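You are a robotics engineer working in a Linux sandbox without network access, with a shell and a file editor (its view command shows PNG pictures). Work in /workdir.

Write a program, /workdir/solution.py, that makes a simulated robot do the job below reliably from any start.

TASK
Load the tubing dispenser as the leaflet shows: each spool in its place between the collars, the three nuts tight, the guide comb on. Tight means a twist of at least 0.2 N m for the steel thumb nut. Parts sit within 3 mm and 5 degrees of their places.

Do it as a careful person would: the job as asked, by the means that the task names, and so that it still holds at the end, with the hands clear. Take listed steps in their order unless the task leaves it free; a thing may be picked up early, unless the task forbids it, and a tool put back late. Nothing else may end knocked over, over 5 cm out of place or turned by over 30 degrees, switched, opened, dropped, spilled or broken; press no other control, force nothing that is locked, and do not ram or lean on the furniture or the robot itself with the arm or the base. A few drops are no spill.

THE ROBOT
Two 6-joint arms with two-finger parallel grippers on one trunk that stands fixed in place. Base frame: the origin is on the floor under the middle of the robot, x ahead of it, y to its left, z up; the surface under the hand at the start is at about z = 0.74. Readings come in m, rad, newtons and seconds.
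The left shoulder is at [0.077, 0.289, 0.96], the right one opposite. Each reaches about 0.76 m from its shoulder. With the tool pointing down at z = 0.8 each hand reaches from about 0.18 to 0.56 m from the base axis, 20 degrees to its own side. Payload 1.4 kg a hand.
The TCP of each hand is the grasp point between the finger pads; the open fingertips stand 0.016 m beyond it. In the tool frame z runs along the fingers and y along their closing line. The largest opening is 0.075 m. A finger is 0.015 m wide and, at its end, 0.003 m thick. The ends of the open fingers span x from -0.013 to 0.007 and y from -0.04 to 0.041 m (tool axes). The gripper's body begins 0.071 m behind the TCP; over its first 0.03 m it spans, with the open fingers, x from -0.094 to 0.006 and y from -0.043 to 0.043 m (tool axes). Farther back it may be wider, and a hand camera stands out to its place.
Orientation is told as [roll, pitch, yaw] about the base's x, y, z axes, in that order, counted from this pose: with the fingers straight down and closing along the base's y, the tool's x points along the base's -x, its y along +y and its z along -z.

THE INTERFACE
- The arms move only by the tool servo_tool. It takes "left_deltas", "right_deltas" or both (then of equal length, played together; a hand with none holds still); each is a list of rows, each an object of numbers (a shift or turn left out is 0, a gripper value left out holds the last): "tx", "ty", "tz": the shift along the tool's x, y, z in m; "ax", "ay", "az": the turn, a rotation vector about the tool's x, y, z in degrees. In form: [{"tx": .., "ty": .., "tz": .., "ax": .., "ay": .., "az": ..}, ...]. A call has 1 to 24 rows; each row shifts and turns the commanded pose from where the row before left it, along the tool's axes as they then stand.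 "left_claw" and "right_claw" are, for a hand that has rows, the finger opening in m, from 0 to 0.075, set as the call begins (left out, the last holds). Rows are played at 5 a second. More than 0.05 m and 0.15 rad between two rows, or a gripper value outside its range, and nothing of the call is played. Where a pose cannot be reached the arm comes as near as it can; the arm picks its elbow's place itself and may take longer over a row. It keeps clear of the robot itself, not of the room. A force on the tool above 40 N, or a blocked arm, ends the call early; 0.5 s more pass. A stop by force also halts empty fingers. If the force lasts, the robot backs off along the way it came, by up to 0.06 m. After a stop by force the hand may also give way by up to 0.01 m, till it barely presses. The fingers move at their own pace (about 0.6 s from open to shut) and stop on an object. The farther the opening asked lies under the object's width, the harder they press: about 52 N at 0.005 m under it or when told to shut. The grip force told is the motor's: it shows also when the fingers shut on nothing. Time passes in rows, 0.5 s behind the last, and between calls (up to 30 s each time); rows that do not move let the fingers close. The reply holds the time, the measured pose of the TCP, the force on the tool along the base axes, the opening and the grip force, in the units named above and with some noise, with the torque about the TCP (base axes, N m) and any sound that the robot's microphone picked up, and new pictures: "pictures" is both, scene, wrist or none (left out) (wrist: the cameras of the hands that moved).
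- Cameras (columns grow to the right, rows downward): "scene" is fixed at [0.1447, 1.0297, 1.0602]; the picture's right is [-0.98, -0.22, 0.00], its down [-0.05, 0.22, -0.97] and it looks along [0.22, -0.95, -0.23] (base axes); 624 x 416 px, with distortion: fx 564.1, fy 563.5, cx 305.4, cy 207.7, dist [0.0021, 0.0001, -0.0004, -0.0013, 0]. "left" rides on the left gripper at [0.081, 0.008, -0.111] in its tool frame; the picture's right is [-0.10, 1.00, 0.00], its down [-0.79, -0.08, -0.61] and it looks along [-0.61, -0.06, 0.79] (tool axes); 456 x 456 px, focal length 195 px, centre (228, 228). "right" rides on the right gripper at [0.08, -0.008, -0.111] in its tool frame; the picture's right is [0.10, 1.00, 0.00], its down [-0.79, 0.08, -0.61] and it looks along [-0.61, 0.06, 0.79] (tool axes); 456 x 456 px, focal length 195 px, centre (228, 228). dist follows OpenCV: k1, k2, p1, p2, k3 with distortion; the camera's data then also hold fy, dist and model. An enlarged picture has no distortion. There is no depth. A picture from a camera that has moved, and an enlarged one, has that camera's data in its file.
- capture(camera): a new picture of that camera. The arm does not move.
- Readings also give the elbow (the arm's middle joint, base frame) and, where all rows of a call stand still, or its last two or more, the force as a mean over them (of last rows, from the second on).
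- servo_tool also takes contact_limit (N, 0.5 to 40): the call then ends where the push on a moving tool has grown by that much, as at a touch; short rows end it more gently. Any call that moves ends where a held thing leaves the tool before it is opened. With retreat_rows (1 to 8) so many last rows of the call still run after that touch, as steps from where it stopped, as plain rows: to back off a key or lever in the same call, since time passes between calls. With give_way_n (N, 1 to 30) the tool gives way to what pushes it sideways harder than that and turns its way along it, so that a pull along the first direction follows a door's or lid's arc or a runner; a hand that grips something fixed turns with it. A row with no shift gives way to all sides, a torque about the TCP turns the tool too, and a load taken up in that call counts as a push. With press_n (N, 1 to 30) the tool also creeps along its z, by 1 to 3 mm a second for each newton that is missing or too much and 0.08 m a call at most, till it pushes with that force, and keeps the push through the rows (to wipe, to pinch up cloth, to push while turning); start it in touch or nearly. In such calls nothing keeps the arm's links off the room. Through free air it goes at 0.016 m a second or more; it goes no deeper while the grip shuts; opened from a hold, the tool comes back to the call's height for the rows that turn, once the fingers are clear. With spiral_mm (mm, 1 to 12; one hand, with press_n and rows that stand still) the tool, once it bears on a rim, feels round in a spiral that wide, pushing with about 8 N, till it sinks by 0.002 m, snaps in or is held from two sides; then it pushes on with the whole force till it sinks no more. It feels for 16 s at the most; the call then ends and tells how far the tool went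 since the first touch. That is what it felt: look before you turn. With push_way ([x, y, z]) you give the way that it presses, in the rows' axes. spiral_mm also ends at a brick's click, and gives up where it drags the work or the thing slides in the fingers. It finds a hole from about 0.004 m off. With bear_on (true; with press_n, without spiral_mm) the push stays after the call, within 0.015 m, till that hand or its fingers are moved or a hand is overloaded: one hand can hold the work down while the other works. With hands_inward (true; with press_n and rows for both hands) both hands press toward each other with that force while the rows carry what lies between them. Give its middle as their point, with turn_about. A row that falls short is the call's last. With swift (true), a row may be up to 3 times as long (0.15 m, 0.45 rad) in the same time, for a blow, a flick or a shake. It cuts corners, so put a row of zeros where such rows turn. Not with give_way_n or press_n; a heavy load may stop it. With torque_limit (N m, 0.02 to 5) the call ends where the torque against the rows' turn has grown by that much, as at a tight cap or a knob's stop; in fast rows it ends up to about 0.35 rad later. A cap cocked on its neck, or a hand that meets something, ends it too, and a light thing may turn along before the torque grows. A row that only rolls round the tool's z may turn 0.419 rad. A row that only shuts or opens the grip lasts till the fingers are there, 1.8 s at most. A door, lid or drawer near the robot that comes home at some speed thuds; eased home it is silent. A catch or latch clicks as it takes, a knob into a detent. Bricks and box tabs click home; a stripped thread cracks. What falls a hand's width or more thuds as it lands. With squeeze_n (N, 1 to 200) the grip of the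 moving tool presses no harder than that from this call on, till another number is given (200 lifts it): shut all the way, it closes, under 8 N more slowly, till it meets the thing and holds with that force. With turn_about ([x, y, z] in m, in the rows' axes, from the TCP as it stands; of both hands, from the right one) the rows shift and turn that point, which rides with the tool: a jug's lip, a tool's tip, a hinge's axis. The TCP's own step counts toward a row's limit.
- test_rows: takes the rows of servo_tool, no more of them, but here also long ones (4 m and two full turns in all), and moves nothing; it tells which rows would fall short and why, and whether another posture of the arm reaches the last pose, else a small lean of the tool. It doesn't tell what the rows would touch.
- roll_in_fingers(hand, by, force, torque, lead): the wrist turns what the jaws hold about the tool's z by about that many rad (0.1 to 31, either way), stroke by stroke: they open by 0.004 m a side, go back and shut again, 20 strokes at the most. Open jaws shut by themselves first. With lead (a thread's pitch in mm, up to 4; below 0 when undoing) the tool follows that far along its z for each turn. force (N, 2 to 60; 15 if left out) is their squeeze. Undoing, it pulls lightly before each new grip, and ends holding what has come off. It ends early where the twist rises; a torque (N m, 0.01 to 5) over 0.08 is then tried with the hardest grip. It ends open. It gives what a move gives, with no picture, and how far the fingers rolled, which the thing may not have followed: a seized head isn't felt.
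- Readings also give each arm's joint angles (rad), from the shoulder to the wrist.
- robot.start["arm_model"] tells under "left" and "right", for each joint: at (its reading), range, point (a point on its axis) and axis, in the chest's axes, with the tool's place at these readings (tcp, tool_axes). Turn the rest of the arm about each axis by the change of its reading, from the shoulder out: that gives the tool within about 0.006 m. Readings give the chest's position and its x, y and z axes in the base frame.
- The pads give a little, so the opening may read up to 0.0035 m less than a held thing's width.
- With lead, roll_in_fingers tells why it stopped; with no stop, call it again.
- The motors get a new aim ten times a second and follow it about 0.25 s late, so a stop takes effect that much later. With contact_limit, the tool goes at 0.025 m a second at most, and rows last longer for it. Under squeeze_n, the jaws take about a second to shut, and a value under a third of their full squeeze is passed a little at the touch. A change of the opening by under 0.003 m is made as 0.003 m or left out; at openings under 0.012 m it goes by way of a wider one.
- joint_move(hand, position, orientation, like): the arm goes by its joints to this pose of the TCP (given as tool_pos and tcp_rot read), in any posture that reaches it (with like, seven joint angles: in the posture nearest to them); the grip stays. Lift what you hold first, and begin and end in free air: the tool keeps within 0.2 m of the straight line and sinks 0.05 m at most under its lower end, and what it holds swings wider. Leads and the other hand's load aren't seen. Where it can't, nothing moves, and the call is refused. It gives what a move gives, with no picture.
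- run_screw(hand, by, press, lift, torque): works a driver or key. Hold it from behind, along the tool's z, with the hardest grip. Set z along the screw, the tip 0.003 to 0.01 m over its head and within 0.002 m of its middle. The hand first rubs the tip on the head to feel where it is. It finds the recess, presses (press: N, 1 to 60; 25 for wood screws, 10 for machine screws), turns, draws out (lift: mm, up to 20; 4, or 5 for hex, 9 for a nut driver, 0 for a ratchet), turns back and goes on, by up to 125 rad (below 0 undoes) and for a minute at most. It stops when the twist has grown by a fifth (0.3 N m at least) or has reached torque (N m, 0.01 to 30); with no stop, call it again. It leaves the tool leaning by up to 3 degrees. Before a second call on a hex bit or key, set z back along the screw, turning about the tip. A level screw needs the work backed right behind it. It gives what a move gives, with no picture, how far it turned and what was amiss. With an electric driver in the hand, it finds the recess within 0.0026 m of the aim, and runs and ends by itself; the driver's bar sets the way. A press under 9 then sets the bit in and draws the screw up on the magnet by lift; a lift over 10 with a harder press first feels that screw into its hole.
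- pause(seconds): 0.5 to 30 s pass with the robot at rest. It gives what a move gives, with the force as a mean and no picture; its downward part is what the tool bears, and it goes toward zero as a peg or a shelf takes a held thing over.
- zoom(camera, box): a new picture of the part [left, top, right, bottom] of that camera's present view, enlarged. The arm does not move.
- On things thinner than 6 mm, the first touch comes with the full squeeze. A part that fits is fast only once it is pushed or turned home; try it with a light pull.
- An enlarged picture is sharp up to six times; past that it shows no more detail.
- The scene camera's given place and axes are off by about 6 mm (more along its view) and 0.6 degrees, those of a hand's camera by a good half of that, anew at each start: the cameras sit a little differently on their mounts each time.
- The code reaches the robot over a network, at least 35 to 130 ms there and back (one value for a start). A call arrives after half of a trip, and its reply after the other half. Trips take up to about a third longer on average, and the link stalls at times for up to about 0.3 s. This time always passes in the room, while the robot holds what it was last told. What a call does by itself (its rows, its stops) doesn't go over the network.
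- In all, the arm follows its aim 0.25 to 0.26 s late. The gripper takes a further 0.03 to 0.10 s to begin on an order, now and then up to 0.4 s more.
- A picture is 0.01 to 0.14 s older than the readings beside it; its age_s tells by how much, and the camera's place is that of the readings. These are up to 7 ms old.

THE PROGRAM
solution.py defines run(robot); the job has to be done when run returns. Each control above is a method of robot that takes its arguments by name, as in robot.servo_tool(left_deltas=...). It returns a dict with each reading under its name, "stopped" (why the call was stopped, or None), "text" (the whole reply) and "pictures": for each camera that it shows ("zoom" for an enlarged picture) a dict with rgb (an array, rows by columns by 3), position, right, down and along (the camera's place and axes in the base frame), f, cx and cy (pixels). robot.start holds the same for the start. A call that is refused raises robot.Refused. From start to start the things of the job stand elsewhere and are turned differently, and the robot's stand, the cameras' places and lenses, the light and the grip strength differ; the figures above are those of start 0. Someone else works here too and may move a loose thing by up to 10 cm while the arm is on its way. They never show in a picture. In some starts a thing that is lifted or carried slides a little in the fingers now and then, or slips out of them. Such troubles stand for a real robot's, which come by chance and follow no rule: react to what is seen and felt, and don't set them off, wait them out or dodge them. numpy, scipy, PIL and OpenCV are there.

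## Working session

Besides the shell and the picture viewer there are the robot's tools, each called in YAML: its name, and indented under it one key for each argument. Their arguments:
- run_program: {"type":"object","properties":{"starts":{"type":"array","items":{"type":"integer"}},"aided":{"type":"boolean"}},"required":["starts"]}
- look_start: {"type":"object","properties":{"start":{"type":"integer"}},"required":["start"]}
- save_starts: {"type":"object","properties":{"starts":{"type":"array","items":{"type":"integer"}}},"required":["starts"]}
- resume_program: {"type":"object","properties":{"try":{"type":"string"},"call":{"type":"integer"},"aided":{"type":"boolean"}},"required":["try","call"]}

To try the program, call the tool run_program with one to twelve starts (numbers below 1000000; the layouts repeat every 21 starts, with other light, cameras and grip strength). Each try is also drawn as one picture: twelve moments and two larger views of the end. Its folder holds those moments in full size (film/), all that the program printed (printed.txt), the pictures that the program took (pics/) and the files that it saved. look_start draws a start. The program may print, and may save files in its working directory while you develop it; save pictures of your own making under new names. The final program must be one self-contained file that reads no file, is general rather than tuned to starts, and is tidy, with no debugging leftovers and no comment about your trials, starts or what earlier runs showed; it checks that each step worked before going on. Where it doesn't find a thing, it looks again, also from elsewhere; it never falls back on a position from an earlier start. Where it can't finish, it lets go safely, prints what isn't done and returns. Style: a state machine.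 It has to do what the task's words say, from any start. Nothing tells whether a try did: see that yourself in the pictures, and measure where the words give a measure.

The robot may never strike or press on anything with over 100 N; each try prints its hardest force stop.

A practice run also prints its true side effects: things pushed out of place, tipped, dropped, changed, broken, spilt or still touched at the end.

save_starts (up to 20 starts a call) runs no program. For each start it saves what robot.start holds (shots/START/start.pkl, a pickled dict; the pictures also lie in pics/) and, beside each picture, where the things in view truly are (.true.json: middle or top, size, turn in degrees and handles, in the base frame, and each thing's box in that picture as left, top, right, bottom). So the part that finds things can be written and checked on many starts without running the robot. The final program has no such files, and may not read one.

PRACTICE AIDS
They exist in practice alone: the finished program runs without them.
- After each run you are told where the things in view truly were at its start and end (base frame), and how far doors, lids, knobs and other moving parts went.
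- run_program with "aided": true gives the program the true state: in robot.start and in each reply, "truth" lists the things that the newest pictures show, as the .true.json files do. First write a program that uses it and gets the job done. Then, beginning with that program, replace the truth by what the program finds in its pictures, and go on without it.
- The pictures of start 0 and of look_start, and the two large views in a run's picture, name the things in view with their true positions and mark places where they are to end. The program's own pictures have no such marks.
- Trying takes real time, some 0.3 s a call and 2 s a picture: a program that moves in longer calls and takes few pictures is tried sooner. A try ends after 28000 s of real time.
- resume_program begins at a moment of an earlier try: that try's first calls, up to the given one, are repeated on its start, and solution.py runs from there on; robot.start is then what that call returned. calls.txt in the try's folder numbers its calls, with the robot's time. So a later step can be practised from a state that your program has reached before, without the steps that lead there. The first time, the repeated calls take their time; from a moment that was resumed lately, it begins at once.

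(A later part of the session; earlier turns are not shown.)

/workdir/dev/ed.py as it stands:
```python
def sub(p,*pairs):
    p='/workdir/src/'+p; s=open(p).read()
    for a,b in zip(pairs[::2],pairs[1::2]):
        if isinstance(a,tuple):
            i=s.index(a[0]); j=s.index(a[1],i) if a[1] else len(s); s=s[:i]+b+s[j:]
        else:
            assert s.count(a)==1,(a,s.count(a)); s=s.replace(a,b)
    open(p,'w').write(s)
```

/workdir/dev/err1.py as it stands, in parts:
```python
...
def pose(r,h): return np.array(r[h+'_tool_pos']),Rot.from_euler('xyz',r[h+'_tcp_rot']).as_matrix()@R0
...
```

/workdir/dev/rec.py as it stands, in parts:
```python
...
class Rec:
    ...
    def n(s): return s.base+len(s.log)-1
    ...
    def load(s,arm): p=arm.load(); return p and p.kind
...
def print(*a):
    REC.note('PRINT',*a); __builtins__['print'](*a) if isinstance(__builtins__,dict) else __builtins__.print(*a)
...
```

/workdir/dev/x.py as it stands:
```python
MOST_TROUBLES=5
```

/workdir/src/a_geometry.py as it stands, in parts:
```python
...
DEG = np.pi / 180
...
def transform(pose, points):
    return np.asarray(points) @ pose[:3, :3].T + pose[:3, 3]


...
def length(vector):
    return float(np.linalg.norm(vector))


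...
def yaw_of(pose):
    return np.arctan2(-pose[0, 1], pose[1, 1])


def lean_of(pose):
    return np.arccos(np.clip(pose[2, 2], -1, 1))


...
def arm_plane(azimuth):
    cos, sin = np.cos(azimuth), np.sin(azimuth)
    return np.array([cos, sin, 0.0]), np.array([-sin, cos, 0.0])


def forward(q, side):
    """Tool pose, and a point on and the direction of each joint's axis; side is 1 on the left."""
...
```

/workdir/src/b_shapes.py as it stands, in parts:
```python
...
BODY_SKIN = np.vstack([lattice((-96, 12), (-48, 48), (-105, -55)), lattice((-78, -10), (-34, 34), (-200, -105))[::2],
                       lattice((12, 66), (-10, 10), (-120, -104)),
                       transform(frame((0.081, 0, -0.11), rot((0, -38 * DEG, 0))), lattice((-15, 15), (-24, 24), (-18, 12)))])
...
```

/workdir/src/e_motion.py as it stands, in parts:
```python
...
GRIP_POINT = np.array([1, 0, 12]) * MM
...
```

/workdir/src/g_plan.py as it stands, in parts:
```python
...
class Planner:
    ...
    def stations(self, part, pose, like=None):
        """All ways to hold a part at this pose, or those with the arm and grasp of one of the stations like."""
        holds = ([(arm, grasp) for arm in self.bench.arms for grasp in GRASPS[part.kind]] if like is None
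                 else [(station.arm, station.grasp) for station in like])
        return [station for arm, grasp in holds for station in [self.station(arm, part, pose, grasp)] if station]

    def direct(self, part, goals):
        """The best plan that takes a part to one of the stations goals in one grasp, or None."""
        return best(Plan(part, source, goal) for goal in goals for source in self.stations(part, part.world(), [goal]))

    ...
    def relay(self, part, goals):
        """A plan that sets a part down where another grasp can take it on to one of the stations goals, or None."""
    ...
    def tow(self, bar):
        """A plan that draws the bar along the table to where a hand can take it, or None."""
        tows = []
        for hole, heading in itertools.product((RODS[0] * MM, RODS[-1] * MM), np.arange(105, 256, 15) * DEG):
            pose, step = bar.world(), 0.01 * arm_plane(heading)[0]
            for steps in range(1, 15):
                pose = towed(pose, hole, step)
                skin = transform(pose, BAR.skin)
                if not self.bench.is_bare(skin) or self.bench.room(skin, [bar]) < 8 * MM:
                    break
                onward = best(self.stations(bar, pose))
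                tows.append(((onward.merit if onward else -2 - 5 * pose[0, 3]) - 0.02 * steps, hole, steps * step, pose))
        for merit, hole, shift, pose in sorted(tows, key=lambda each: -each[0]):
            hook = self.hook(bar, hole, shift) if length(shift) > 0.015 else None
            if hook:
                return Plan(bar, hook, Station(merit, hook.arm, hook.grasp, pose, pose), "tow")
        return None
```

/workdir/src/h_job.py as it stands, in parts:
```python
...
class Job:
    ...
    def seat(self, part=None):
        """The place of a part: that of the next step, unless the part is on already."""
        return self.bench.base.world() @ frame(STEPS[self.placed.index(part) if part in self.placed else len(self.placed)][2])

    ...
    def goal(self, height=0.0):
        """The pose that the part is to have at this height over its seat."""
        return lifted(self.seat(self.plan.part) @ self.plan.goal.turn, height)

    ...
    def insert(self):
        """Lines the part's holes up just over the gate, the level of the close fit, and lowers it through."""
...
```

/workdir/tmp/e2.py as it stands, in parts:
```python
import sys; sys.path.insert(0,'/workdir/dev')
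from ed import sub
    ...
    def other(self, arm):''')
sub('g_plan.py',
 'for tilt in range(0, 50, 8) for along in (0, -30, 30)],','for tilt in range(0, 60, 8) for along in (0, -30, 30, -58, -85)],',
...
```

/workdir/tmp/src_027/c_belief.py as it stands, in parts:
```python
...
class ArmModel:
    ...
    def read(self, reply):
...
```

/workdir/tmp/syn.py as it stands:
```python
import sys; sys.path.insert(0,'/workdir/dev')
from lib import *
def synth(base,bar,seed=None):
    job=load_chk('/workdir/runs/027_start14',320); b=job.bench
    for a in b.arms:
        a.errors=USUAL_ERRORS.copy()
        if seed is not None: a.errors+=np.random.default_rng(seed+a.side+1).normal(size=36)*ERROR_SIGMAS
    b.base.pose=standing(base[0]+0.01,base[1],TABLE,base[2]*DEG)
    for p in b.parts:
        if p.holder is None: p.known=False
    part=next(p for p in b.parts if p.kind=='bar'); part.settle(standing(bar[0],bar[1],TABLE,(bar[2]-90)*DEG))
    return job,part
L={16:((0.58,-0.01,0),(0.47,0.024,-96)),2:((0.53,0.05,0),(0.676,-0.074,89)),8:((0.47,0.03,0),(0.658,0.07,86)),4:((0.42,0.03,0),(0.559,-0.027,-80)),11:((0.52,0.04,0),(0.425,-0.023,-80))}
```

```bash
cd /workdir; cat > tmp/b4.py <<'E'
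exec(open('/workdir/tmp/syn.py').read())
def show(p): return p and (p.aim,p.arm.name,'tilt %.0f'%(180-lean_of(p.grasp.hand)/DEG),'along %.0f'%(transform(p.grasp.hand,GRIP_POINT)[1]*1000),'merits %.2f %.2f'%(p.source.merit,p.goal.merit),p.goal.pose[:2,3],'yaw %.0f lean %.0f'%(yaw_of(p.goal.pose)/DEG,lean_of(p.goal.pose)/DEG))
for lay in (16,4,2,8):
  for seed in (None,1):
    job,part=synth(*L[lay],seed); P=job.planner; job.bench.bare[:]=True; t=time.process_time()
    goals=P.stations(part,job.seat()); p=P.direct(part,goals); t1=time.process_time()
    if p is None: p=P.relay(part,goals)
    if p is None: p=P.tow(part)
    print(lay,seed,len(goals),show(p),'%.1f %.1f s'%(t1-t,time.process_time()-t1))
    if p and p.aim=='tow':
        part.pose=p.goal.pose; p=P.direct(part,goals) or P.relay(part,goals); print('      ',show(p))
E
python3 tmp/b4.py
```

```text
16 None 31 ('seat', 'right', 'tilt 48', 'along -30', 'merits 0.44 -1.28', array([ 0.59, -0.01]), 'yaw -0 lean 6') 1.5 0.0 s
16 1 22 ('seat', 'left', 'tilt 48', 'along -58', 'merits 0.20 -1.32', array([ 0.59, -0.01]), 'yaw 180 lean 6') 1.1 0.0 s
4 None 77 ('seat', 'left', 'tilt 40', 'along 0', 'merits 0.58 0.59', array([0.43, 0.03]), 'yaw 180 lean 0') 2.9 0.0 s
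4 1 75 ('seat', 'left', 'tilt 40', 'along 0', 'merits 0.53 0.60', array([0.43, 0.03]), 'yaw 180 lean 0') 2.8 0.0 s
2 None 59 ('tow', 'right', 'tilt 43', 'along -88', 'merits 1.00 0.57', array([ 0.61, -0.1 ]), 'yaw -41 lean 0') 1.9 21.5 s
       ('seat', 'right', 'tilt 48', 'along -85', 'merits 0.32 0.12', array([0.54, 0.05]), 'yaw -0 lean 0')
2 1 54 ('tow', 'right', 'tilt 49', 'along -88', 'merits 1.00 0.50', array([ 0.6 , -0.13]), 'yaw -41 lean 0') 1.9 18.9 s
       ('seat', 'right', 'tilt 48', 'along -85', 'merits 0.29 -0.62', array([0.54, 0.05]), 'yaw -0 lean 0')
8 None 73 ('tow', 'left', 'tilt 49', 'along 88', 'merits 0.73 0.56', array([0.6 , 0.08]), 'yaw 34 lean 0') 2.5 36.3 s
       ('seat', 'left', 'tilt 32', 'along 0', 'merits 0.78 0.65', array([0.48, 0.03]), 'yaw 180 lean 0')
8 1 70 ('tow', 'left', 'tilt 49', 'along 88', 'merits 0.73 0.56', array([0.6 , 0.08]), 'yaw 34 lean 0') 2.5 31.9 s
       ('seat', 'left', 'tilt 32', 'along 0', 'merits 0.78 0.66', array([0.48, 0.03]), 'yaw 180 lean 0')
```

```bash
cd /workdir; python3 - <<'E'
import sys; sys.path.insert(0,'/workdir/dev')
from ed import sub
sub('g_plan.py','0.01 * arm_plane(heading)[0]','0.015 * arm_plane(heading)[0]','for steps in range(1, 15):','for steps in range(1, 10):','- 0.02 * steps, hole','- 0.03 * steps, hole','if length(shift) > 0.015 else None','if length(shift) > 0.02 else None')
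E
dev/build.sh dev/rec.py dev/x.py
```

```text
1851 solution.py
```

run_program:
  starts: [2,8,16,4,0,3,1,6,7,10,12,15]
  aided: true

```text
start 2: the program ran to its end; ended at 482 s after 319 calls; force stops 0; side effects: none; picture: runs/028_start2/film.png
truly, at the start (base frame, m): brass foot collar middle [0.401, -0.223, 0.75], turned -101.0 degrees; brass foot collar middle [0.389, -0.284, 0.75], turned -101.0 degrees; brass foot collar middle [0.378, -0.345, 0.75], turned -101.0 degrees; black tubing spool middle [0.528, 0.359, 0.762], turned -16.0 degrees; red tubing spool middle [0.446, 0.266, 0.762], turned -176.0 degrees; blue tubing spool middle [0.616, 0.365, 0.762], turned 24.0 degrees; black spacer middle [0.462, -0.235, 0.753], turned -101.0 degrees; yellow tubing spool middle [0.622, 0.277, 0.762], turned -96.0 degrees; green tubing spool middle [0.44, 0.353, 0.762], turned -56.0 degrees; orange tubing spool middle [0.534, 0.271, 0.762], turned -136.0 degrees; white brake collar middle [0.523, -0.246, 0.75], turned -101.0 degrees; white brake collar middle [0.511, -0.307, 0.75], turned -101.0 degrees; white brake collar middle [0.5, -0.368, 0.75], turned -101.0 degrees; top bar middle [0.676, -0.074, 0.746], turned 89.0 degrees; tube guide comb middle [0.424, 0.042, 0.755], turned -81.0 degrees; steel thumb nut middle [0.584, -0.258, 0.751], turned -101.0 degrees
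truly, at the end (base frame, m): brass foot collar middle [0.54, 0.108, 0.758], turned -65.0 degrees; brass foot collar middle [0.54, 0.02, 0.758], turned -78.0 degrees; brass foot collar middle [0.54, -0.068, 0.758], turned -67.0 degrees; black tubing spool middle [0.528, 0.359, 0.762], turned -16.0 degrees; red tubing spool middle [0.446, 0.266, 0.762], turned -176.0 degrees; blue tubing spool middle [0.616, 0.365, 0.762], turned 24.0 degrees; black spacer middle [0.462, -0.235, 0.753], turned -101.0 degrees; black spacer middle [0.45, -0.296, 0.753], turned -101.0 degrees; black spacer middle [0.439, -0.356, 0.753], turned -101.0 degrees; yellow tubing spool middle [0.622, 0.277, 0.762], turned -96.0 degrees; green tubing spool middle [0.44, 0.353, 0.762], turned -56.0 degrees; orange tubing spool middle [0.534, 0.271, 0.762], turned -136.0 degrees; white brake collar middle [0.523, -0.246, 0.75], turned -101.0 degrees; white brake collar middle [0.511, -0.307, 0.75], turned -101.0 degrees; white brake collar middle [0.5, -0.368, 0.75], turned -101.0 degrees; top bar middle [0.676, -0.074, 0.746], turned 89.0 degrees
Step 4: no spool is to be found.
Step 4: no spool is to be found.
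Step 4: no spool is to be found.
Step 4: no spool is to be found.
Step 4: no spool is to be found.
Step 4: no spool is to be found.
Not done. Not in place: black spool, red spool, blue spool, spacer, spacer, spacer, yellow spool, green spool, orange spool, white collar, white collar, white collar, bar, nut, nut, nut, comb. Nuts not tight: 3.
placed 3 tight 0 calls 319 real 625 s

start 8: the program ran to its end; ended at 484 s after 293 calls; force stops 0; side effects: none; picture: runs/028_start8/film.png
truly, at the start (base frame, m): brass foot collar middle [0.389, -0.282, 0.75], turned -74.0 degrees; brass foot collar middle [0.407, -0.341, 0.75], turned -74.0 degrees; brass foot collar middle [0.424, -0.401, 0.75], turned -74.0 degrees; black tubing spool middle [0.465, 0.411, 0.762], turned -6.0 degrees; red tubing spool middle [0.401, 0.304, 0.762], turned -166.0 degrees; blue tubing spool middle [0.55, 0.432, 0.762], turned 34.0 degrees; black spacer middle [0.449, -0.264, 0.753], turned -74.0 degrees; black spacer middle [0.466, -0.324, 0.753], turned -74.0 degrees; black spacer middle [0.483, -0.384, 0.753], turned -74.0 degrees; yellow tubing spool middle [0.571, 0.347, 0.762], turned -86.0 degrees; green tubing spool middle [0.379, 0.389, 0.762], turned -46.0 degrees; orange tubing spool middle [0.486, 0.325, 0.762], turned -126.0 degrees; white brake collar middle [0.508, -0.247, 0.75], turned -74.0 degrees; white brake collar middle [0.526, -0.307, 0.75], turned -74.0 degrees; white brake collar middle [0.543, -0.366, 0.75], turned -74.0 degrees; top bar middle [0.658, 0.07, 0.746], turned 86.0 degrees
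truly, at the end (base frame, m): brass foot collar middle [0.49, 0.108, 0.758], turned -32.0 degrees; brass foot collar middle [0.49, 0.02, 0.758], turned -29.0 degrees; brass foot collar middle [0.49, -0.068, 0.758], turned -29.0 degrees; black tubing spool middle [0.49, 0.108, 0.782], turned -47.0 degrees; red tubing spool middle [0.401, 0.304, 0.762], turned -166.0 degrees; blue tubing spool middle [0.55, 0.432, 0.762], turned 34.0 degrees; black spacer middle [0.449, -0.264, 0.753], turned -74.0 degrees; black spacer middle [0.466, -0.324, 0.753], turned -74.0 degrees; black spacer middle [0.483, -0.384, 0.753], turned -74.0 degrees; yellow tubing spool middle [0.571, 0.347, 0.762], turned -86.0 degrees; green tubing spool middle [0.379, 0.389, 0.762], turned -46.0 degrees; orange tubing spool middle [0.486, 0.325, 0.762], turned -126.0 degrees; white brake collar middle [0.508, -0.247, 0.75], turned -74.0 degrees; white brake collar middle [0.526, -0.307, 0.75], turned -74.0 degrees; white brake collar middle [0.543, -0.366, 0.75], turned -74.0 degrees; top bar middle [0.658, 0.07, 0.746], turned 86.0 degrees
Step 5: no spool is to be found.
Step 5: the spool is not where it was.
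Step 5: the spool is not where it was.
Step 5: the spool is not where it was.
Step 5: the spool is not where it was.
Step 5: the spool is not where it was.
Not done. Not in place: red spool, blue spool, spacer, spacer, spacer, yellow spool, green spool, orange spool, white collar, white collar, white collar, bar, nut, nut, nut, comb. Nuts not tight: 3.
placed 4 tight 0 calls 293 real 610 s

start 16: the program ran to its end; ended at 521 s after 351 calls; force stops 0; side effects: none; picture: runs/028_start16/film.png
truly, at the start (base frame, m): brass foot collar middle [0.437, -0.273, 0.75], turned -64.0 degrees; brass foot collar middle [0.464, -0.329, 0.75], turned -64.0 degrees; brass foot collar middle [0.491, -0.384, 0.75], turned -64.0 degrees; black tubing spool middle [0.577, 0.39, 0.762], turned -13.0 degrees; red tubing spool middle [0.5, 0.292, 0.762], turned -173.0 degrees; blue tubing spool middle [0.664, 0.4, 0.762], turned 27.0 degrees; black spacer middle [0.492, -0.246, 0.753], turned -64.0 degrees; black spacer middle [0.52, -0.301, 0.753], turned -64.0 degrees; black spacer middle [0.547, -0.357, 0.753], turned -64.0 degrees; yellow tubing spool middle [0.675, 0.313, 0.762], turned -93.0 degrees; green tubing spool middle [0.49, 0.38, 0.762], turned -53.0 degrees; orange tubing spool middle [0.587, 0.303, 0.762], turned -133.0 degrees; white brake collar middle [0.548, -0.219, 0.75], turned -64.0 degrees; white brake collar middle [0.575, -0.274, 0.75], turned -64.0 degrees; white brake collar middle [0.602, -0.33, 0.75], turned -64.0 degrees; top bar middle [0.47, 0.024, 0.746], turned -96.0 degrees
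truly, at the end (base frame, m): brass foot collar middle [0.59, 0.108, 0.758], turned -27.0 degrees; brass foot collar middle [0.59, -0.068, 0.758], turned -42.0 degrees; brass foot collar middle [0.59, 0.02, 0.758], turned -22.0 degrees; black tubing spool middle [0.59, 0.108, 0.782], turned -44.0 degrees; red tubing spool middle [0.5, 0.292, 0.762], turned -173.0 degrees; blue tubing spool middle [0.664, 0.4, 0.762], turned 27.0 degrees; black spacer middle [0.492, -0.246, 0.753], turned -64.0 degrees; black spacer middle [0.49, -0.299, 0.753], turned -64.0 degrees; black spacer middle [0.547, -0.357, 0.753], turned -64.0 degrees; yellow tubing spool middle [0.675, 0.313, 0.762], turned -93.0 degrees; green tubing spool middle [0.49, 0.38, 0.762], turned -53.0 degrees; orange tubing spool middle [0.587, 0.303, 0.762], turned -133.0 degrees; white brake collar middle [0.548, -0.219, 0.75], turned -64.0 degrees; white brake collar middle [0.575, -0.274, 0.75], turned -64.0 degrees; white brake collar middle [0.602, -0.33, 0.75], turned -64.0 degrees; top bar middle [0.47, 0.024, 0.746], turned -96.0 degrees
Step 5: no spool is to be found.
Step 5: no spool is to be found.
Step 5: no spool is to be found.
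Step 5: no spool is to be found.
Step 5: no spool is to be found.
Step 5: no spool is to be found.
Not done. Not in place: red spool, blue spool, spacer, spacer, spacer, yellow spool, green spool, orange spool, white collar, white collar, white collar, bar, nut, nut, nut, comb. Nuts not tight: 3.
placed 4 tight 0 calls 351 real 661 s

start 4: the program ran to its end; ended at 601 s after 410 calls; force stops 0; side effects: none; picture: runs/028_start4/film.png
truly, at the start (base frame, m): brass foot collar middle [0.359, -0.244, 0.75], turned -90.0 degrees; brass foot collar middle [0.359, -0.306, 0.75], turned -90.0 degrees; brass foot collar middle [0.359, -0.368, 0.75], turned -90.0 degrees; black tubing spool middle [0.409, 0.387, 0.762], turned -27.0 degrees; red tubing spool middle [0.311, 0.311, 0.762], turned 173.0 degrees; blue tubing spool middle [0.497, 0.376, 0.762], turned 13.0 degrees; black spacer middle [0.421, -0.244, 0.753], turned -90.0 degrees; black spacer middle [0.421, -0.306, 0.753], turned -90.0 degrees; black spacer middle [0.421, -0.368, 0.753], turned -90.0 degrees; yellow tubing spool middle [0.486, 0.289, 0.762], turned -107.0 degrees; green tubing spool middle [0.322, 0.398, 0.762], turned -67.0 degrees; orange tubing spool middle [0.398, 0.3, 0.762], turned -147.0 degrees; white brake collar middle [0.483, -0.244, 0.75], turned -90.0 degrees; white brake collar middle [0.483, -0.306, 0.75], turned -90.0 degrees; white brake collar middle [0.483, -0.368, 0.75], turned -90.0 degrees; top bar middle [0.559, -0.027, 0.746], turned -80.0 degrees
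truly, at the end (base frame, m): brass foot collar middle [0.441, -0.068, 0.758], turned -37.0 degrees; black tubing spool middle [0.44, 0.108, 0.782], turned -67.0 degrees; red tubing spool middle [0.44, 0.02, 0.782], turned 134.0 degrees; blue tubing spool middle [0.497, 0.376, 0.762], turned 13.0 degrees; black spacer middle [0.421, -0.244, 0.753], turned -90.0 degrees; black spacer middle [0.421, -0.306, 0.753], turned -90.0 degrees; black spacer middle [0.421, -0.368, 0.753], turned -90.0 degrees; yellow tubing spool middle [0.486, 0.289, 0.762], turned -107.0 degrees; green tubing spool middle [0.322, 0.398, 0.762], turned -67.0 degrees; orange tubing spool middle [0.398, 0.3, 0.762], turned -147.0 degrees; white brake collar middle [0.483, -0.244, 0.75], turned -90.0 degrees; white brake collar middle [0.483, -0.306, 0.75], turned -90.0 degrees; white brake collar middle [0.483, -0.368, 0.75], turned -90.0 degrees; top bar middle [0.559, -0.027, 0.746], turned -80.0 degrees; tube guide comb middle [0.289, 0.004, 0.755], turned 99.0 degrees; steel thumb nut middle [0.545, -0.244, 0.751], turned -90.0 degrees
Step 4: the spool is not where it was.
Step 6: the spool is not where it was.
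Step 6: no spool is to be found.
Step 6: no spool is to be found.
Step 6: no spool is to be found.
Step 6: no spool is to be found.
Step 6: no spool is to be found.
Not done. Not in place: blue spool, spacer, spacer, spacer, yellow spool, green spool, orange spool, white collar, white collar, white collar, bar, nut, nut, nut, comb. Nuts not tight: 3.
placed 5 tight 0 calls 410 real 749 s

start 0: the program ran to its end; ended at 508 s after 298 calls; force stops 0; side effects: none; picture: runs/028_start0/film.png
truly, at the start (base frame, m): brass foot collar middle [0.287, -0.171, 0.75], turned -86.0 degrees; brass foot collar middle [0.291, -0.232, 0.75], turned -86.0 degrees; brass foot collar middle [0.295, -0.294, 0.75], turned -86.0 degrees; black tubing spool middle [0.357, 0.417, 0.762], turned -23.0 degrees; red tubing spool middle [0.265, 0.333, 0.762], turned 177.0 degrees; blue tubing spool middle [0.445, 0.413, 0.762], turned 17.0 degrees; black spacer middle [0.349, -0.166, 0.753], turned -86.0 degrees; black spacer middle [0.353, -0.228, 0.753], turned -86.0 degrees; black spacer middle [0.357, -0.29, 0.753], turned -86.0 degrees; yellow tubing spool middle [0.441, 0.325, 0.762], turned -103.0 degrees; green tubing spool middle [0.269, 0.421, 0.762], turned -63.0 degrees; orange tubing spool middle [0.353, 0.329, 0.762], turned -143.0 degrees; white brake collar middle [0.41, -0.162, 0.75], turned -86.0 degrees; white brake collar middle [0.415, -0.224, 0.75], turned -86.0 degrees; white brake collar middle [0.419, -0.286, 0.75], turned -86.0 degrees; top bar middle [0.276, 0.112, 0.746], turned 95.0 degrees
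truly, at the end (base frame, m): brass foot collar middle [0.287, -0.171, 0.75], turned -86.0 degrees; brass foot collar middle [0.291, -0.233, 0.75], turned -86.0 degrees; brass foot collar middle [0.295, -0.294, 0.75], turned -86.0 degrees; black tubing spool middle [0.357, 0.417, 0.762], turned -23.0 degrees; red tubing spool middle [0.265, 0.333, 0.762], turned 177.0 degrees; blue tubing spool middle [0.445, 0.413, 0.762], turned 17.0 degrees; black spacer middle [0.349, -0.166, 0.753], turned -86.0 degrees; black spacer middle [0.353, -0.228, 0.753], turned -86.0 degrees; black spacer middle [0.357, -0.29, 0.753], turned -86.0 degrees; yellow tubing spool middle [0.441, 0.325, 0.762], turned -103.0 degrees; green tubing spool middle [0.269, 0.421, 0.762], turned -63.0 degrees; orange tubing spool middle [0.353, 0.329, 0.762], turned -143.0 degrees; white brake collar middle [0.41, -0.162, 0.75], turned -86.0 degrees; white brake collar middle [0.415, -0.224, 0.75], turned -86.0 degrees; white brake collar middle [0.419, -0.286, 0.75], turned -86.0 degrees; top bar middle [0.276, 0.112, 0.746], turned 95.0 degrees
Step 1: the fingers did not get the brass collar.
Step 1: the fingers did not get the brass collar.
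Step 1: the fingers did not get the brass collar.
Step 1: the fingers did not get the brass collar.
Step 1: the fingers did not get the brass collar.
Step 1: the fingers did not get the brass collar.
Not done. Not in place: brass collar, brass collar, brass collar, black spool, red spool, blue spool, spacer, spacer, spacer, yellow spool, green spool, orange spool, white collar, white collar, white collar, bar, nut, nut, nut, comb. Nuts not tight: 3.
placed 0 tight 0 calls 298 real 578 s

start 3: the program ran to its end; ended at 567 s after 376 calls; force stops 0; side effects: none; picture: runs/028_start3/film.png
truly, at the start (base frame, m): brass foot collar middle [0.421, -0.114, 0.75], turned -76.0 degrees; brass foot collar middle [0.436, -0.174, 0.75], turned -76.0 degrees; brass foot collar middle [0.451, -0.234, 0.75], turned -76.0 degrees; black tubing spool middle [0.437, 0.495, 0.762], turned -30.0 degrees; red tubing spool middle [0.335, 0.425, 0.762], turned 170.0 degrees; blue tubing spool middle [0.524, 0.48, 0.762], turned 10.0 degrees; black spacer middle [0.482, -0.099, 0.753], turned -76.0 degrees; black spacer middle [0.496, -0.159, 0.753], turned -76.0 degrees; black spacer middle [0.511, -0.22, 0.753], turned -76.0 degrees; yellow tubing spool middle [0.508, 0.393, 0.762], turned -110.0 degrees; green tubing spool middle [0.351, 0.511, 0.762], turned -70.0 degrees; orange tubing spool middle [0.422, 0.409, 0.762], turned -150.0 degrees; white brake collar middle [0.542, -0.084, 0.75], turned -76.0 degrees; white brake collar middle [0.557, -0.145, 0.75], turned -76.0 degrees; white brake collar middle [0.571, -0.205, 0.75], turned -76.0 degrees; top bar middle [0.34, 0.153, 0.746], turned -89.0 degrees
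truly, at the end (base frame, m): brass foot collar middle [0.44, 0.082, 0.758], turned -49.0 degrees; black tubing spool middle [0.44, 0.258, 0.782], turned -44.0 degrees; red tubing spool middle [0.44, 0.17, 0.782], turned 161.0 degrees; blue tubing spool middle [0.524, 0.48, 0.762], turned 10.0 degrees; black spacer middle [0.482, -0.099, 0.753], turned -76.0 degrees; black spacer middle [0.496, -0.159, 0.753], turned -76.0 degrees; black spacer middle [0.511, -0.22, 0.753], turned -76.0 degrees; yellow tubing spool middle [0.508, 0.393, 0.762], turned -110.0 degrees; green tubing spool middle [0.351, 0.511, 0.762], turned -70.0 degrees; orange tubing spool middle [0.422, 0.409, 0.762], turned -150.0 degrees; white brake collar middle [0.542, -0.084, 0.75], turned -76.0 degrees; white brake collar middle [0.557, -0.145, 0.75], turned -76.0 degrees; white brake collar middle [0.571, -0.205, 0.75], turned -76.0 degrees; top bar middle [0.34, 0.153, 0.746], turned -89.0 degrees; tube guide comb middle [0.231, 0.091, 0.755], turned -91.0 degrees; steel thumb nut middle [0.602, -0.07, 0.751], turned -76.0 degrees
Step 4: the spool is not where it was.
Step 6: no spool is to be found.
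Step 6: no spool is to be found.
Step 6: no spool is to be found.
Step 6: the spool is not where it was.
Step 6: no spool is to be found.
Step 6: no spool is to be found.
Not done. Not in place: blue spool, spacer, spacer, spacer, yellow spool, green spool, orange spool, white collar, white collar, white collar, bar, nut, nut, nut, comb. Nuts not tight: 3.
placed 5 tight 0 calls 376 real 716 s

start 1: the program ran to its end; ended at 654 s after 453 calls; force stops 0; side effects: none; picture: runs/028_start1/film.png
truly, at the start (base frame, m): brass foot collar middle [0.385, -0.141, 0.75], turned -98.0 degrees; brass foot collar middle [0.376, -0.202, 0.75], turned -98.0 degrees; brass foot collar middle [0.367, -0.264, 0.75], turned -98.0 degrees; black tubing spool middle [0.392, 0.416, 0.762], turned 4.0 degrees; red tubing spool middle [0.347, 0.3, 0.762], turned -156.0 degrees; blue tubing spool middle [0.472, 0.451, 0.762], turned 44.0 degrees; black spacer middle [0.446, -0.15, 0.753], turned -98.0 degrees; black spacer middle [0.437, -0.211, 0.753], turned -98.0 degrees; black spacer middle [0.428, -0.273, 0.753], turned -98.0 degrees; yellow tubing spool middle [0.508, 0.371, 0.762], turned -76.0 degrees; green tubing spool middle [0.311, 0.381, 0.762], turned -36.0 degrees; orange tubing spool middle [0.427, 0.335, 0.762], turned -116.0 degrees; white brake collar middle [0.508, -0.159, 0.75], turned -98.0 degrees; white brake collar middle [0.499, -0.22, 0.75], turned -98.0 degrees; white brake collar middle [0.49, -0.282, 0.75], turned -98.0 degrees; top bar middle [0.285, 0.059, 0.746], turned -86.0 degrees
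truly, at the end (base frame, m): black tubing spool middle [0.44, 0.158, 0.782], turned -36.0 degrees; red tubing spool middle [0.441, 0.07, 0.782], turned 169.0 degrees; blue tubing spool middle [0.441, -0.018, 0.782], turned -17.0 degrees; black spacer middle [0.44, 0.158, 0.809], turned -67.0 degrees; black spacer middle [0.44, 0.07, 0.809], turned -68.0 degrees; black spacer middle [0.441, -0.018, 0.809], turned -64.0 degrees; yellow tubing spool middle [0.44, 0.158, 0.836], turned -107.0 degrees; green tubing spool middle [0.441, 0.07, 0.836], turned -95.0 degrees; orange tubing spool middle [0.441, -0.019, 0.836], turned -172.0 degrees; white brake collar middle [0.44, 0.157, 0.86], turned -65.0 degrees; white brake collar middle [0.441, 0.07, 0.86], turned -69.0 degrees; white brake collar middle [0.441, -0.019, 0.86], turned -71.0 degrees; top bar middle [0.279, 0.053, 0.746], turned -85.0 degrees; tube guide comb middle [0.227, 0.054, 0.755], turned 96.0 degrees; steel thumb nut middle [0.569, -0.168, 0.751], turned -98.0 degrees; steel thumb nut middle [0.56, -0.229, 0.751], turned -98.0 degrees
Step 5: the spool is not where it was.
Step 16: the base is not where it was.
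Step 16: the base is not where it was.
Step 16: the base is not where it was.
Step 16: the base is not where it was.
Step 16: the base is not where it was.
Step 16: the base is not where it was.
Not done. Not in place: bar, nut, nut, nut, comb. Nuts not tight: 3.
placed 15 tight 0 calls 453 real 908 s

start 6: the program ran to its end; ended at 1534 s after 729 calls; force stops 0; side effects: none; picture: runs/028_start6/film.png
truly, at the start (base frame, m): brass foot collar middle [0.463, -0.094, 0.75], turned -91.0 degrees; brass foot collar middle [0.462, -0.156, 0.75], turned -91.0 degrees; brass foot collar middle [0.46, -0.218, 0.75], turned -91.0 degrees; black tubing spool middle [0.492, 0.474, 0.762], turned -31.0 degrees; red tubing spool middle [0.389, 0.404, 0.762], turned 169.0 degrees; blue tubing spool middle [0.579, 0.458, 0.762], turned 9.0 degrees; black spacer middle [0.525, -0.096, 0.753], turned -91.0 degrees; black spacer middle [0.524, -0.158, 0.753], turned -91.0 degrees; black spacer middle [0.522, -0.22, 0.753], turned -91.0 degrees; yellow tubing spool middle [0.562, 0.371, 0.762], turned -111.0 degrees; green tubing spool middle [0.406, 0.491, 0.762], turned -71.0 degrees; orange tubing spool middle [0.476, 0.388, 0.762], turned -151.0 degrees; white brake collar middle [0.587, -0.097, 0.75], turned -91.0 degrees; white brake collar middle [0.586, -0.159, 0.75], turned -91.0 degrees; white brake collar middle [0.584, -0.221, 0.75], turned -91.0 degrees; top bar middle [0.364, 0.06, 0.746], turned -98.0 degrees
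truly, at the end (base frame, m): brass foot collar middle [0.491, 0.208, 0.758], turned -59.0 degrees; brass foot collar middle [0.49, 0.033, 0.758], turned -75.0 degrees; brass foot collar middle [0.489, 0.12, 0.758], turned -58.0 degrees; black tubing spool middle [0.491, 0.208, 0.782], turned -66.0 degrees; red tubing spool middle [0.49, 0.12, 0.782], turned 127.0 degrees; blue tubing spool middle [0.49, 0.032, 0.782], turned -41.0 degrees; black spacer middle [0.49, 0.207, 0.809], turned -64.0 degrees; black spacer middle [0.49, 0.12, 0.809], turned -70.0 degrees; black spacer middle [0.49, 0.032, 0.809], turned -63.0 degrees; yellow tubing spool middle [0.49, 0.208, 0.836], turned -132.0 degrees; green tubing spool middle [0.49, 0.119, 0.836], turned -125.0 degrees; orange tubing spool middle [0.49, 0.032, 0.836], turned 164.0 degrees; white brake collar middle [0.489, 0.208, 0.86], turned -83.0 degrees; white brake collar middle [0.49, 0.12, 0.86], turned -69.0 degrees; white brake collar middle [0.49, 0.032, 0.86], turned -63.0 degrees; top bar middle [0.49, 0.12, 0.873], turned -90.0 degrees
Step 6: the spool is not where it was.
The dispenser is loaded.
placed 20 tight 3 calls 729 real 1804 s

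start 7: the program ran to its end; ended at 499 s after 328 calls; force stops 0; side effects: none; picture: runs/028_start7/film.png
truly, at the start (base frame, m): brass foot collar middle [0.377, -0.26, 0.75], turned -89.0 degrees; brass foot collar middle [0.379, -0.322, 0.75], turned -89.0 degrees; brass foot collar middle [0.38, -0.383, 0.75], turned -89.0 degrees; black tubing spool middle [0.369, 0.319, 0.762], turned -18.0 degrees; red tubing spool middle [0.284, 0.228, 0.762], turned -178.0 degrees; blue tubing spool middle [0.457, 0.322, 0.762], turned 22.0 degrees; black spacer middle [0.439, -0.258, 0.753], turned -89.0 degrees; black spacer middle [0.441, -0.32, 0.753], turned -89.0 degrees; black spacer middle [0.442, -0.382, 0.753], turned -89.0 degrees; yellow tubing spool middle [0.46, 0.234, 0.762], turned -98.0 degrees; green tubing spool middle [0.281, 0.316, 0.762], turned -58.0 degrees; orange tubing spool middle [0.372, 0.231, 0.762], turned -138.0 degrees; white brake collar middle [0.501, -0.257, 0.75], turned -89.0 degrees; white brake collar middle [0.503, -0.319, 0.75], turned -89.0 degrees; white brake collar middle [0.504, -0.381, 0.75], turned -89.0 degrees; top bar middle [0.274, -0.056, 0.746], turned -99.0 degrees
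truly, at the end (base frame, m): brass foot collar middle [0.39, -0.03, 0.758], turned -44.0 degrees; brass foot collar middle [0.39, -0.118, 0.758], turned -54.0 degrees; black tubing spool middle [0.39, 0.058, 0.782], turned -56.0 degrees; red tubing spool middle [0.284, 0.228, 0.762], turned -178.0 degrees; blue tubing spool middle [0.457, 0.322, 0.762], turned 22.0 degrees; black spacer middle [0.439, -0.258, 0.753], turned -89.0 degrees; black spacer middle [0.441, -0.32, 0.753], turned -89.0 degrees; black spacer middle [0.442, -0.382, 0.753], turned -89.0 degrees; yellow tubing spool middle [0.46, 0.234, 0.762], turned -98.0 degrees; green tubing spool middle [0.281, 0.316, 0.762], turned -58.0 degrees; orange tubing spool middle [0.372, 0.231, 0.762], turned -138.0 degrees; white brake collar middle [0.501, -0.257, 0.75], turned -89.0 degrees; white brake collar middle [0.503, -0.319, 0.75], turned -89.0 degrees; white brake collar middle [0.504, -0.381, 0.75], turned -89.0 degrees; top bar middle [0.274, -0.056, 0.746], turned -99.0 degrees; tube guide comb middle [0.206, 0.024, 0.755], turned -89.0 degrees
Step 5: no spool is to be found.
Step 5: no spool is to be found.
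Step 5: no spool is to be found.
Step 5: no spool is to be found.
Step 5: the spool is not where it was.
Step 5: no spool is to be found.
Not done. Not in place: red spool, blue spool, spacer, spacer, spacer, yellow spool, green spool, orange spool, white collar, white collar, white collar, bar, nut, nut, nut, comb. Nuts not tight: 3.
placed 4 tight 0 calls 328 real 658 s

start 10: the program ran to its end; ended at 536 s after 336 calls; force stops 0; side effects: none; picture: runs/028_start10/film.png
truly, at the start (base frame, m): brass foot collar middle [0.465, -0.223, 0.75], turned -111.0 degrees; brass foot collar middle [0.442, -0.28, 0.75], turned -111.0 degrees; brass foot collar middle [0.419, -0.338, 0.75], turned -111.0 degrees; black tubing spool middle [0.366, 0.383, 0.762], turned -20.0 degrees; red tubing spool middle [0.278, 0.295, 0.762], turned -180.0 degrees; blue tubing spool middle [0.454, 0.383, 0.762], turned 20.0 degrees; black spacer middle [0.522, -0.245, 0.753], turned -111.0 degrees; black spacer middle [0.5, -0.303, 0.753], turned -111.0 degrees; black spacer middle [0.477, -0.361, 0.753], turned -111.0 degrees; yellow tubing spool middle [0.454, 0.295, 0.762], turned -100.0 degrees; green tubing spool middle [0.278, 0.383, 0.762], turned -60.0 degrees; orange tubing spool middle [0.366, 0.295, 0.762], turned -140.0 degrees; white brake collar middle [0.58, -0.268, 0.75], turned -111.0 degrees; white brake collar middle [0.557, -0.326, 0.75], turned -111.0 degrees; white brake collar middle [0.535, -0.383, 0.75], turned -111.0 degrees; top bar middle [0.319, -0.029, 0.746], turned 101.0 degrees
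truly, at the end (base frame, m): brass foot collar middle [0.44, 0.108, 0.758], turned -75.0 degrees; brass foot collar middle [0.44, 0.02, 0.758], turned -73.0 degrees; brass foot collar middle [0.44, -0.068, 0.758], turned -80.0 degrees; black tubing spool middle [0.44, 0.108, 0.782], turned -63.0 degrees; red tubing spool middle [0.278, 0.295, 0.762], turned -180.0 degrees; blue tubing spool middle [0.454, 0.383, 0.762], turned 20.0 degrees; black spacer middle [0.522, -0.245, 0.753], turned -111.0 degrees; black spacer middle [0.5, -0.303, 0.753], turned -111.0 degrees; black spacer middle [0.477, -0.361, 0.753], turned -111.0 degrees; yellow tubing spool middle [0.454, 0.295, 0.762], turned -100.0 degrees; green tubing spool middle [0.278, 0.383, 0.762], turned -60.0 degrees; orange tubing spool middle [0.366, 0.295, 0.762], turned -140.0 degrees; white brake collar middle [0.58, -0.268, 0.75], turned -111.0 degrees; white brake collar middle [0.557, -0.326, 0.75], turned -111.0 degrees; white brake collar middle [0.535, -0.383, 0.75], turned -111.0 degrees; top bar middle [0.319, -0.029, 0.746], turned 101.0 degrees
Step 5: the right arm has no clear way.
Step 5: the right arm has no clear way.
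Step 5: the right arm has no clear way.
Step 5: the right arm has no clear way.
Step 5: the right arm has no clear way.
Step 5: the right arm has no clear way.
Not done. Not in place: red spool, blue spool, spacer, spacer, spacer, yellow spool, green spool, orange spool, white collar, white collar, white collar, bar, nut, nut, nut, comb. Nuts not tight: 3.
placed 4 tight 0 calls 336 real 722 s

start 12: the program ran to its end; ended at 1490 s after 717 calls; force stops 0; side effects: none; picture: runs/028_start12/film.png
truly, at the start (base frame, m): brass foot collar middle [0.457, -0.225, 0.75], turned -70.0 degrees; brass foot collar middle [0.478, -0.283, 0.75], turned -70.0 degrees; brass foot collar middle [0.499, -0.341, 0.75], turned -70.0 degrees; black tubing spool middle [0.442, 0.377, 0.762], turned -17.0 degrees; red tubing spool middle [0.359, 0.284, 0.762], turned -177.0 degrees; blue tubing spool middle [0.53, 0.382, 0.762], turned 23.0 degrees; black spacer middle [0.515, -0.204, 0.753], turned -70.0 degrees; black spacer middle [0.536, -0.262, 0.753], turned -70.0 degrees; black spacer middle [0.557, -0.32, 0.753], turned -70.0 degrees; yellow tubing spool middle [0.535, 0.295, 0.762], turned -97.0 degrees; green tubing spool middle [0.354, 0.372, 0.762], turned -57.0 degrees; orange tubing spool middle [0.447, 0.289, 0.762], turned -137.0 degrees; white brake collar middle [0.574, -0.183, 0.75], turned -70.0 degrees; white brake collar middle [0.595, -0.241, 0.75], turned -70.0 degrees; white brake collar middle [0.615, -0.299, 0.75], turned -70.0 degrees; top bar middle [0.346, 0.059, 0.746], turned -88.0 degrees
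truly, at the end (base frame, m): brass foot collar middle [0.487, 0.158, 0.758], turned -40.0 degrees; brass foot collar middle [0.488, 0.07, 0.758], turned -27.0 degrees; brass foot collar middle [0.49, -0.018, 0.758], turned -28.0 degrees; black tubing spool middle [0.487, 0.158, 0.782], turned -56.0 degrees; red tubing spool middle [0.488, 0.07, 0.782], turned 158.0 degrees; blue tubing spool middle [0.49, -0.019, 0.782], turned 29.0 degrees; black spacer middle [0.488, 0.158, 0.809], turned -34.0 degrees; black spacer middle [0.49, -0.018, 0.809], turned -39.0 degrees; black spacer middle [0.489, 0.07, 0.809], turned -25.0 degrees; yellow tubing spool middle [0.488, 0.157, 0.836], turned -114.0 degrees; green tubing spool middle [0.489, 0.07, 0.836], turned -99.0 degrees; orange tubing spool middle [0.49, -0.018, 0.836], turned -171.0 degrees; white brake collar middle [0.487, 0.158, 0.86], turned -35.0 degrees; white brake collar middle [0.49, -0.018, 0.86], turned -44.0 degrees; white brake collar middle [0.489, 0.07, 0.86], turned -26.0 degrees; top bar middle [0.489, 0.07, 0.873], turned -90.0 degrees
Step 6: the spool is not where it was.
The dispenser is loaded.
placed 20 tight 3 calls 717 real 1809 s

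start 15: the program ran to its end; ended at 1648 s after 774 calls; force stops 0; side effects: none; picture: runs/028_start15/film.png
truly, at the start (base frame, m): brass foot collar middle [0.342, -0.181, 0.75], turned -73.0 degrees; brass foot collar middle [0.36, -0.24, 0.75], turned -73.0 degrees; brass foot collar middle [0.378, -0.299, 0.75], turned -73.0 degrees; black tubing spool middle [0.332, 0.462, 0.762], turned -9.0 degrees; red tubing spool middle [0.262, 0.359, 0.762], turned -169.0 degrees; blue tubing spool middle [0.418, 0.478, 0.762], turned 31.0 degrees; black spacer middle [0.401, -0.163, 0.753], turned -73.0 degrees; black spacer middle [0.419, -0.222, 0.753], turned -73.0 degrees; black spacer middle [0.437, -0.281, 0.753], turned -73.0 degrees; yellow tubing spool middle [0.435, 0.391, 0.762], turned -89.0 degrees; green tubing spool middle [0.245, 0.445, 0.762], turned -49.0 degrees; orange tubing spool middle [0.348, 0.375, 0.762], turned -129.0 degrees; white brake collar middle [0.46, -0.145, 0.75], turned -73.0 degrees; white brake collar middle [0.479, -0.204, 0.75], turned -73.0 degrees; white brake collar middle [0.497, -0.263, 0.75], turned -73.0 degrees; top bar middle [0.263, 0.073, 0.746], turned 82.0 degrees
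truly, at the end (base frame, m): brass foot collar middle [0.391, 0.033, 0.758], turned -22.0 degrees; black tubing spool middle [0.39, 0.21, 0.782], turned -55.0 degrees; red tubing spool middle [0.39, 0.121, 0.782], turned 97.0 degrees; blue tubing spool middle [0.39, 0.033, 0.782], turned -35.0 degrees; black spacer middle [0.391, 0.209, 0.809], turned -36.0 degrees; black spacer middle [0.39, 0.121, 0.809], turned -32.0 degrees; black spacer middle [0.39, 0.033, 0.809], turned -28.0 degrees; yellow tubing spool middle [0.391, 0.209, 0.836], turned -118.0 degrees; green tubing spool middle [0.39, 0.121, 0.836], turned -144.0 degrees; orange tubing spool middle [0.391, 0.033, 0.836], turned 178.0 degrees; white brake collar middle [0.391, 0.209, 0.86], turned -40.0 degrees; white brake collar middle [0.391, 0.121, 0.86], turned -34.0 degrees; white brake collar middle [0.391, 0.033, 0.86], turned -31.0 degrees; top bar middle [0.391, 0.122, 0.873], turned 91.0 degrees; tube guide comb middle [0.19, 0.017, 0.755], turned -85.0 degrees; steel thumb nut middle [0.39, 0.209, 0.887], turned 24.0 degrees
Step 6: the spool is not where it was.
Step 20: the fingers did not get the comb.
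Step 20: the fingers did not get the comb.
Step 20: the comb is not where it was.
Step 20: the fingers did not get the comb.
Step 20: the fingers did not get the comb.
Step 20: the fingers did not get the comb.
Not done. Not in place: comb. Nuts not tight: 0.
placed 19 tight 3 calls 774 real 2139 s
```

```bash
cd /workdir; grep -B4 "PRINT" runs/028_start4/notes.txt | head -24 | cut -c1-150; echo; grep -B6 "PRINT" runs/028_start0/notes.txt | head -16| cut -c1-150; echo; grep -B6 "PRINT" runs/028_start1/notes.txt | sed -n 8,26p| cut -c1-150; echo;  grep -B5 "PRINT" runs/028_start10/notes.txt | head -14| cut -c1-150; echo; grep -B6 "PRINT" runs/028_start15/notes.txt | sed -n 8,24p| cut -c1-150
```

```text
[113] == approach 3 spool left tilt 25 merit 1.03 seat  lean 0 0.00
[113]    way (0, 1) 0.02
[115]    way (0, 1) 0.02
[117]    fit spool 0.88/294 | spool 0.20/44
[117] PRINT Step 4: the spool is not where it was.
--
[195] == choose 5
[195] == approach 5 spool left tilt 35 merit 1.00 seat  lean 0 0.00
[196]    way (0, 11, 1) 0.02
[198]    fit spool 0.89/295 | 
[198] PRINT Step 6: the spool is not where it was.
--
[238]    fit base 0.90/38 | 
[238]    way (0, 1) 0.02
[240]    fit base 0.73/482 | 
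[240] == choose 5
[240] PRINT Step 6: no spool is to be found.
--
[280]    fit base 0.87/36 | 
[280]    way (0, 1) 0.02
[282]    fit base 0.74/491 | 
[282] == choose 5
[282] PRINT Step 6: no spool is to be found.
--

[63]    land [-3.  -9.5] high [10.1]
[65]    land [-5.2 -8.5] high [11.8]
[67]    land [-4.6 -8.1] high [12.3]
[69]    land [-5.4 -7.4] high [12.3]
[71]    land [ -3.3 -11.7] high [8.6]
[71] == pick 0
[72] PRINT Step 1: the fingers did not get the brass collar.
--
[125]    land [-3.9 -8.8] high [12.]
[127]    land [ -3.2 -10.3] high [10.8]
[129]    land [ -3.8 -11.5] high [10.9]
[131]    land [-4.2 -9. ] high [9.4]
[133]    land [-4.3 -8.2] high [11.5]
[133] == pick 0
[134] PRINT Step 1: the fingers did not get the brass collar.
--

--
[348] == pick 15
[351]    fit bar 0.89/163 | 
[351]    slid 1 [0.5 0.3]
[351] == carry 15
[351]    way (0, 32, 1) 0.02
[353]    fit base 0.22/27 | 
[353] PRINT Step 16: the base is not where it was.
--
[375]    fit bar 0.83/167 | 
[375]    slid 1 [1.9 9.2]
[375] == carry 15
[375]    replanned 0.74
[375]    way (0, 1) 0.02
[377]    fit base 0.38/26 | spool 0.17/6
[377] PRINT Step 16: the base is not where it was.
--
[389] == pick 15
[392]    fit bar 0.89/165 | 

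[131] == check 3
[132]    fit spool 0.92/271 | 
[132] == choose 4
[132] == approach 4 spool right tilt 45 merit 0.79 seat  lean 0 0.00
[132]    way (0, 1) 0.02
[134] PRINT Step 5: the right arm has no clear way.
--
[171]    fit base 0.98/42 | 
[171]    way (0, 1) 0.02
[173]    fit base 0.75/556 | spool 0.38/201
[173] == choose 4
[173] == approach 4 spool right tilt 45 merit 0.78 seat  lean 0 0.00
[174] PRINT Step 5: the right arm has no clear way.
--

--
[632]    land [-2.9 -4.5] high [32.]
[634]    land [-3.2 -5.4] high [30.6]
[636]    land [-3.3 -5.3] high [30.7]
[638]    land [-3.8 -5.5] high [30.5]
[640]    land [-3.4 -6.3] high [29.5]
[640] == pick 19
[641] PRINT Step 20: the fingers did not get the comb.
--
[662]    land [-5.2 -6.2] high [31.]
[664]    land [-4.9 -6.4] high [31.9]
[666]    land [-5.3 -7. ] high [30.6]
[668]    land [-5.1 -6.9] high [30.6]
[670]    land [-5.5 -7.7] high [29.9]
[670] == pick 19
[671] PRINT Step 20: the fingers did not get the comb.
--
```

```bash
cd /workdir; cat > tmp/t1.py <<'E'
import sys; sys.path.insert(0,'/workdir/dev')
from lib import *
for s,c in ((0,63),(15,634)):
    log,notes=pickle.load(open(f'/workdir/runs/028_start{s}/log.pkl','rb'))
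    print(log[c][2]['text']); n=[x for x in notes if x[0]==c][0]; print(n[1],'want',n[2],'got',n[3],'aim',n[4])
    side=1 if n[1]=='left' else -1; pose=forward(n[3],side)[0]; print('body', transform(pose,BODY_SKIN).min(0),transform(pose,BODY_SKIN).max(0)); print(transform(pose,[(0.081,0,-0.11)]))
E
python3 tmp/t1.py; grep "== approach" runs/028_start0/notes.txt | head -1;  grep "== approach" runs/028_start15/notes.txt | tail -2; sed -n '/== approach/,$p' runs/028_start0/notes.txt | head -14
```

```text
clock: 106.2
left_tool_pos: [0.2874, -0.2246, 0.7846]
left_tcp_rot: [-0.057, -0.546, -1.124]
left_force: [-1.0, 3.0, 1.2]
left_moment: [0.02, 0.01, 0.03]
left_opening: 0.0459
left_grip_force: 0.1
left_joint angles: [1.147, 1.03, 0.0, 1.119, 0.445, 1.525, 0.019]
left_elbow: [0.1611, 0.0759, 1.0959]
right_tool_pos: [0.2823, -0.3188, 0.9795]
right_tcp_rot: [0.014, -0.145, 0.016]
right_force: [1.3, -0.8, 0.0]
right_moment: [0.01, -0.01, -0.01]
right_opening: 0.075
right_grip_force: 0.1
right_joint angles: [-0.086, -0.152, 0.0, 1.953, 1.199, 1.543, -0.101]
right_elbow: [0.04, -0.298, 1.2211]
left joints allow a turn about the tool's z of: [2.094, -2.094]
chest position: [0.0001, 0.0001, 0.9599]
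chest axes: [[1.0, 0.0, 0.0], [0.0, 1.0, 0.0], [0.0, 0.0, 1.0]]
left want [1.17 1.09 1.06 0.44 1.53 0.  ] got [1.15 1.03 1.12 0.45 1.52 0.02] aim [ 1.17  1.11  1.05  0.43  1.52 -0.  ]
body [ 0.21 -0.29  0.82] [ 0.36 -0.08  1.  ]
[[ 0.24 -0.11  0.84]]
clock: 1392.3
left_tool_pos: [0.2747, 0.321, 0.9781]
left_tcp_rot: [-0.029, -0.087, 0.01]
left_force: [-0.9, 0.1, 0.3]
left_moment: [0.03, -0.02, -0.01]
left_opening: 0.0448
left_grip_force: 0.1
left_joint angles: [-0.106, -0.126, 0.0, 1.939, 1.244, 1.534, -0.096]
left_elbow: [0.0469, 0.2989, 1.2221]
right_tool_pos: [0.1964, 0.0247, 0.8056]
right_tcp_rot: [0.028, 0.496, 0.084]
right_force: [-2.5, -1.9, 5.3]
right_moment: [-0.15, 0.07, -0.02]
right_opening: 0.0522
right_grip_force: 0.0
right_joint angles: [0.915, 0.878, 0.0, 1.466, 1.127, 1.192, 0.775]
right_elbow: [0.1961, -0.123, 1.129]
right joints allow a turn about the tool's z of: [1.222, -1.396]
the right forearm leant on something, up to 23 N
chest position: [-0.0003, -0.0002, 0.9599]
chest axes: [[1.0, 0.0, 0.0005], [0.0, 1.0, 0.0003], [-0.0005, -0.0003, 1.0]]
right want [0.91 0.96 1.48 1.07 1.19 0.77] got [0.91 0.88 1.47 1.13 1.19 0.77] aim [0.92 0.97 1.49 1.06 1.19 0.78]
body [ 0.16 -0.02  0.81] [0.36 0.08 0.97]
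[[0.18 0.02 0.94]]
[51] == approach 0 brass collar left tilt 30 merit 0.95 seat  lean 0 0.00
[719] == approach 19 comb right tilt 30 merit -0.15 seat  lean 0 0.00
[749] == approach 19 comb right tilt 30 merit -0.15 seat  lean 0 0.00
[51] == approach 0 brass collar left tilt 30 merit 0.95 seat  lean 0 0.00
[52]    way (0, 5, 1) 0.01
[54]    fit brass collar 0.83/133 | 
[56]    fit brass collar 0.88/133 | 
[57]    land [ -5.8 -11.2] high [14.2]
[59]    land [ -4.  -10.6] high [10.]
[61]    land [ -3.6 -10.4] high [10.5]
[63]    land [-3.  -9.5] high [10.1]
[65]    land [-5.2 -8.5] high [11.8]
[67]    land [-4.6 -8.1] high [12.3]
[69]    land [-5.4 -7.4] high [12.3]
[71]    land [ -3.3 -11.7] high [8.6]
[71] == pick 0
[72] PRINT Step 1: the fingers did not get the brass collar.
```

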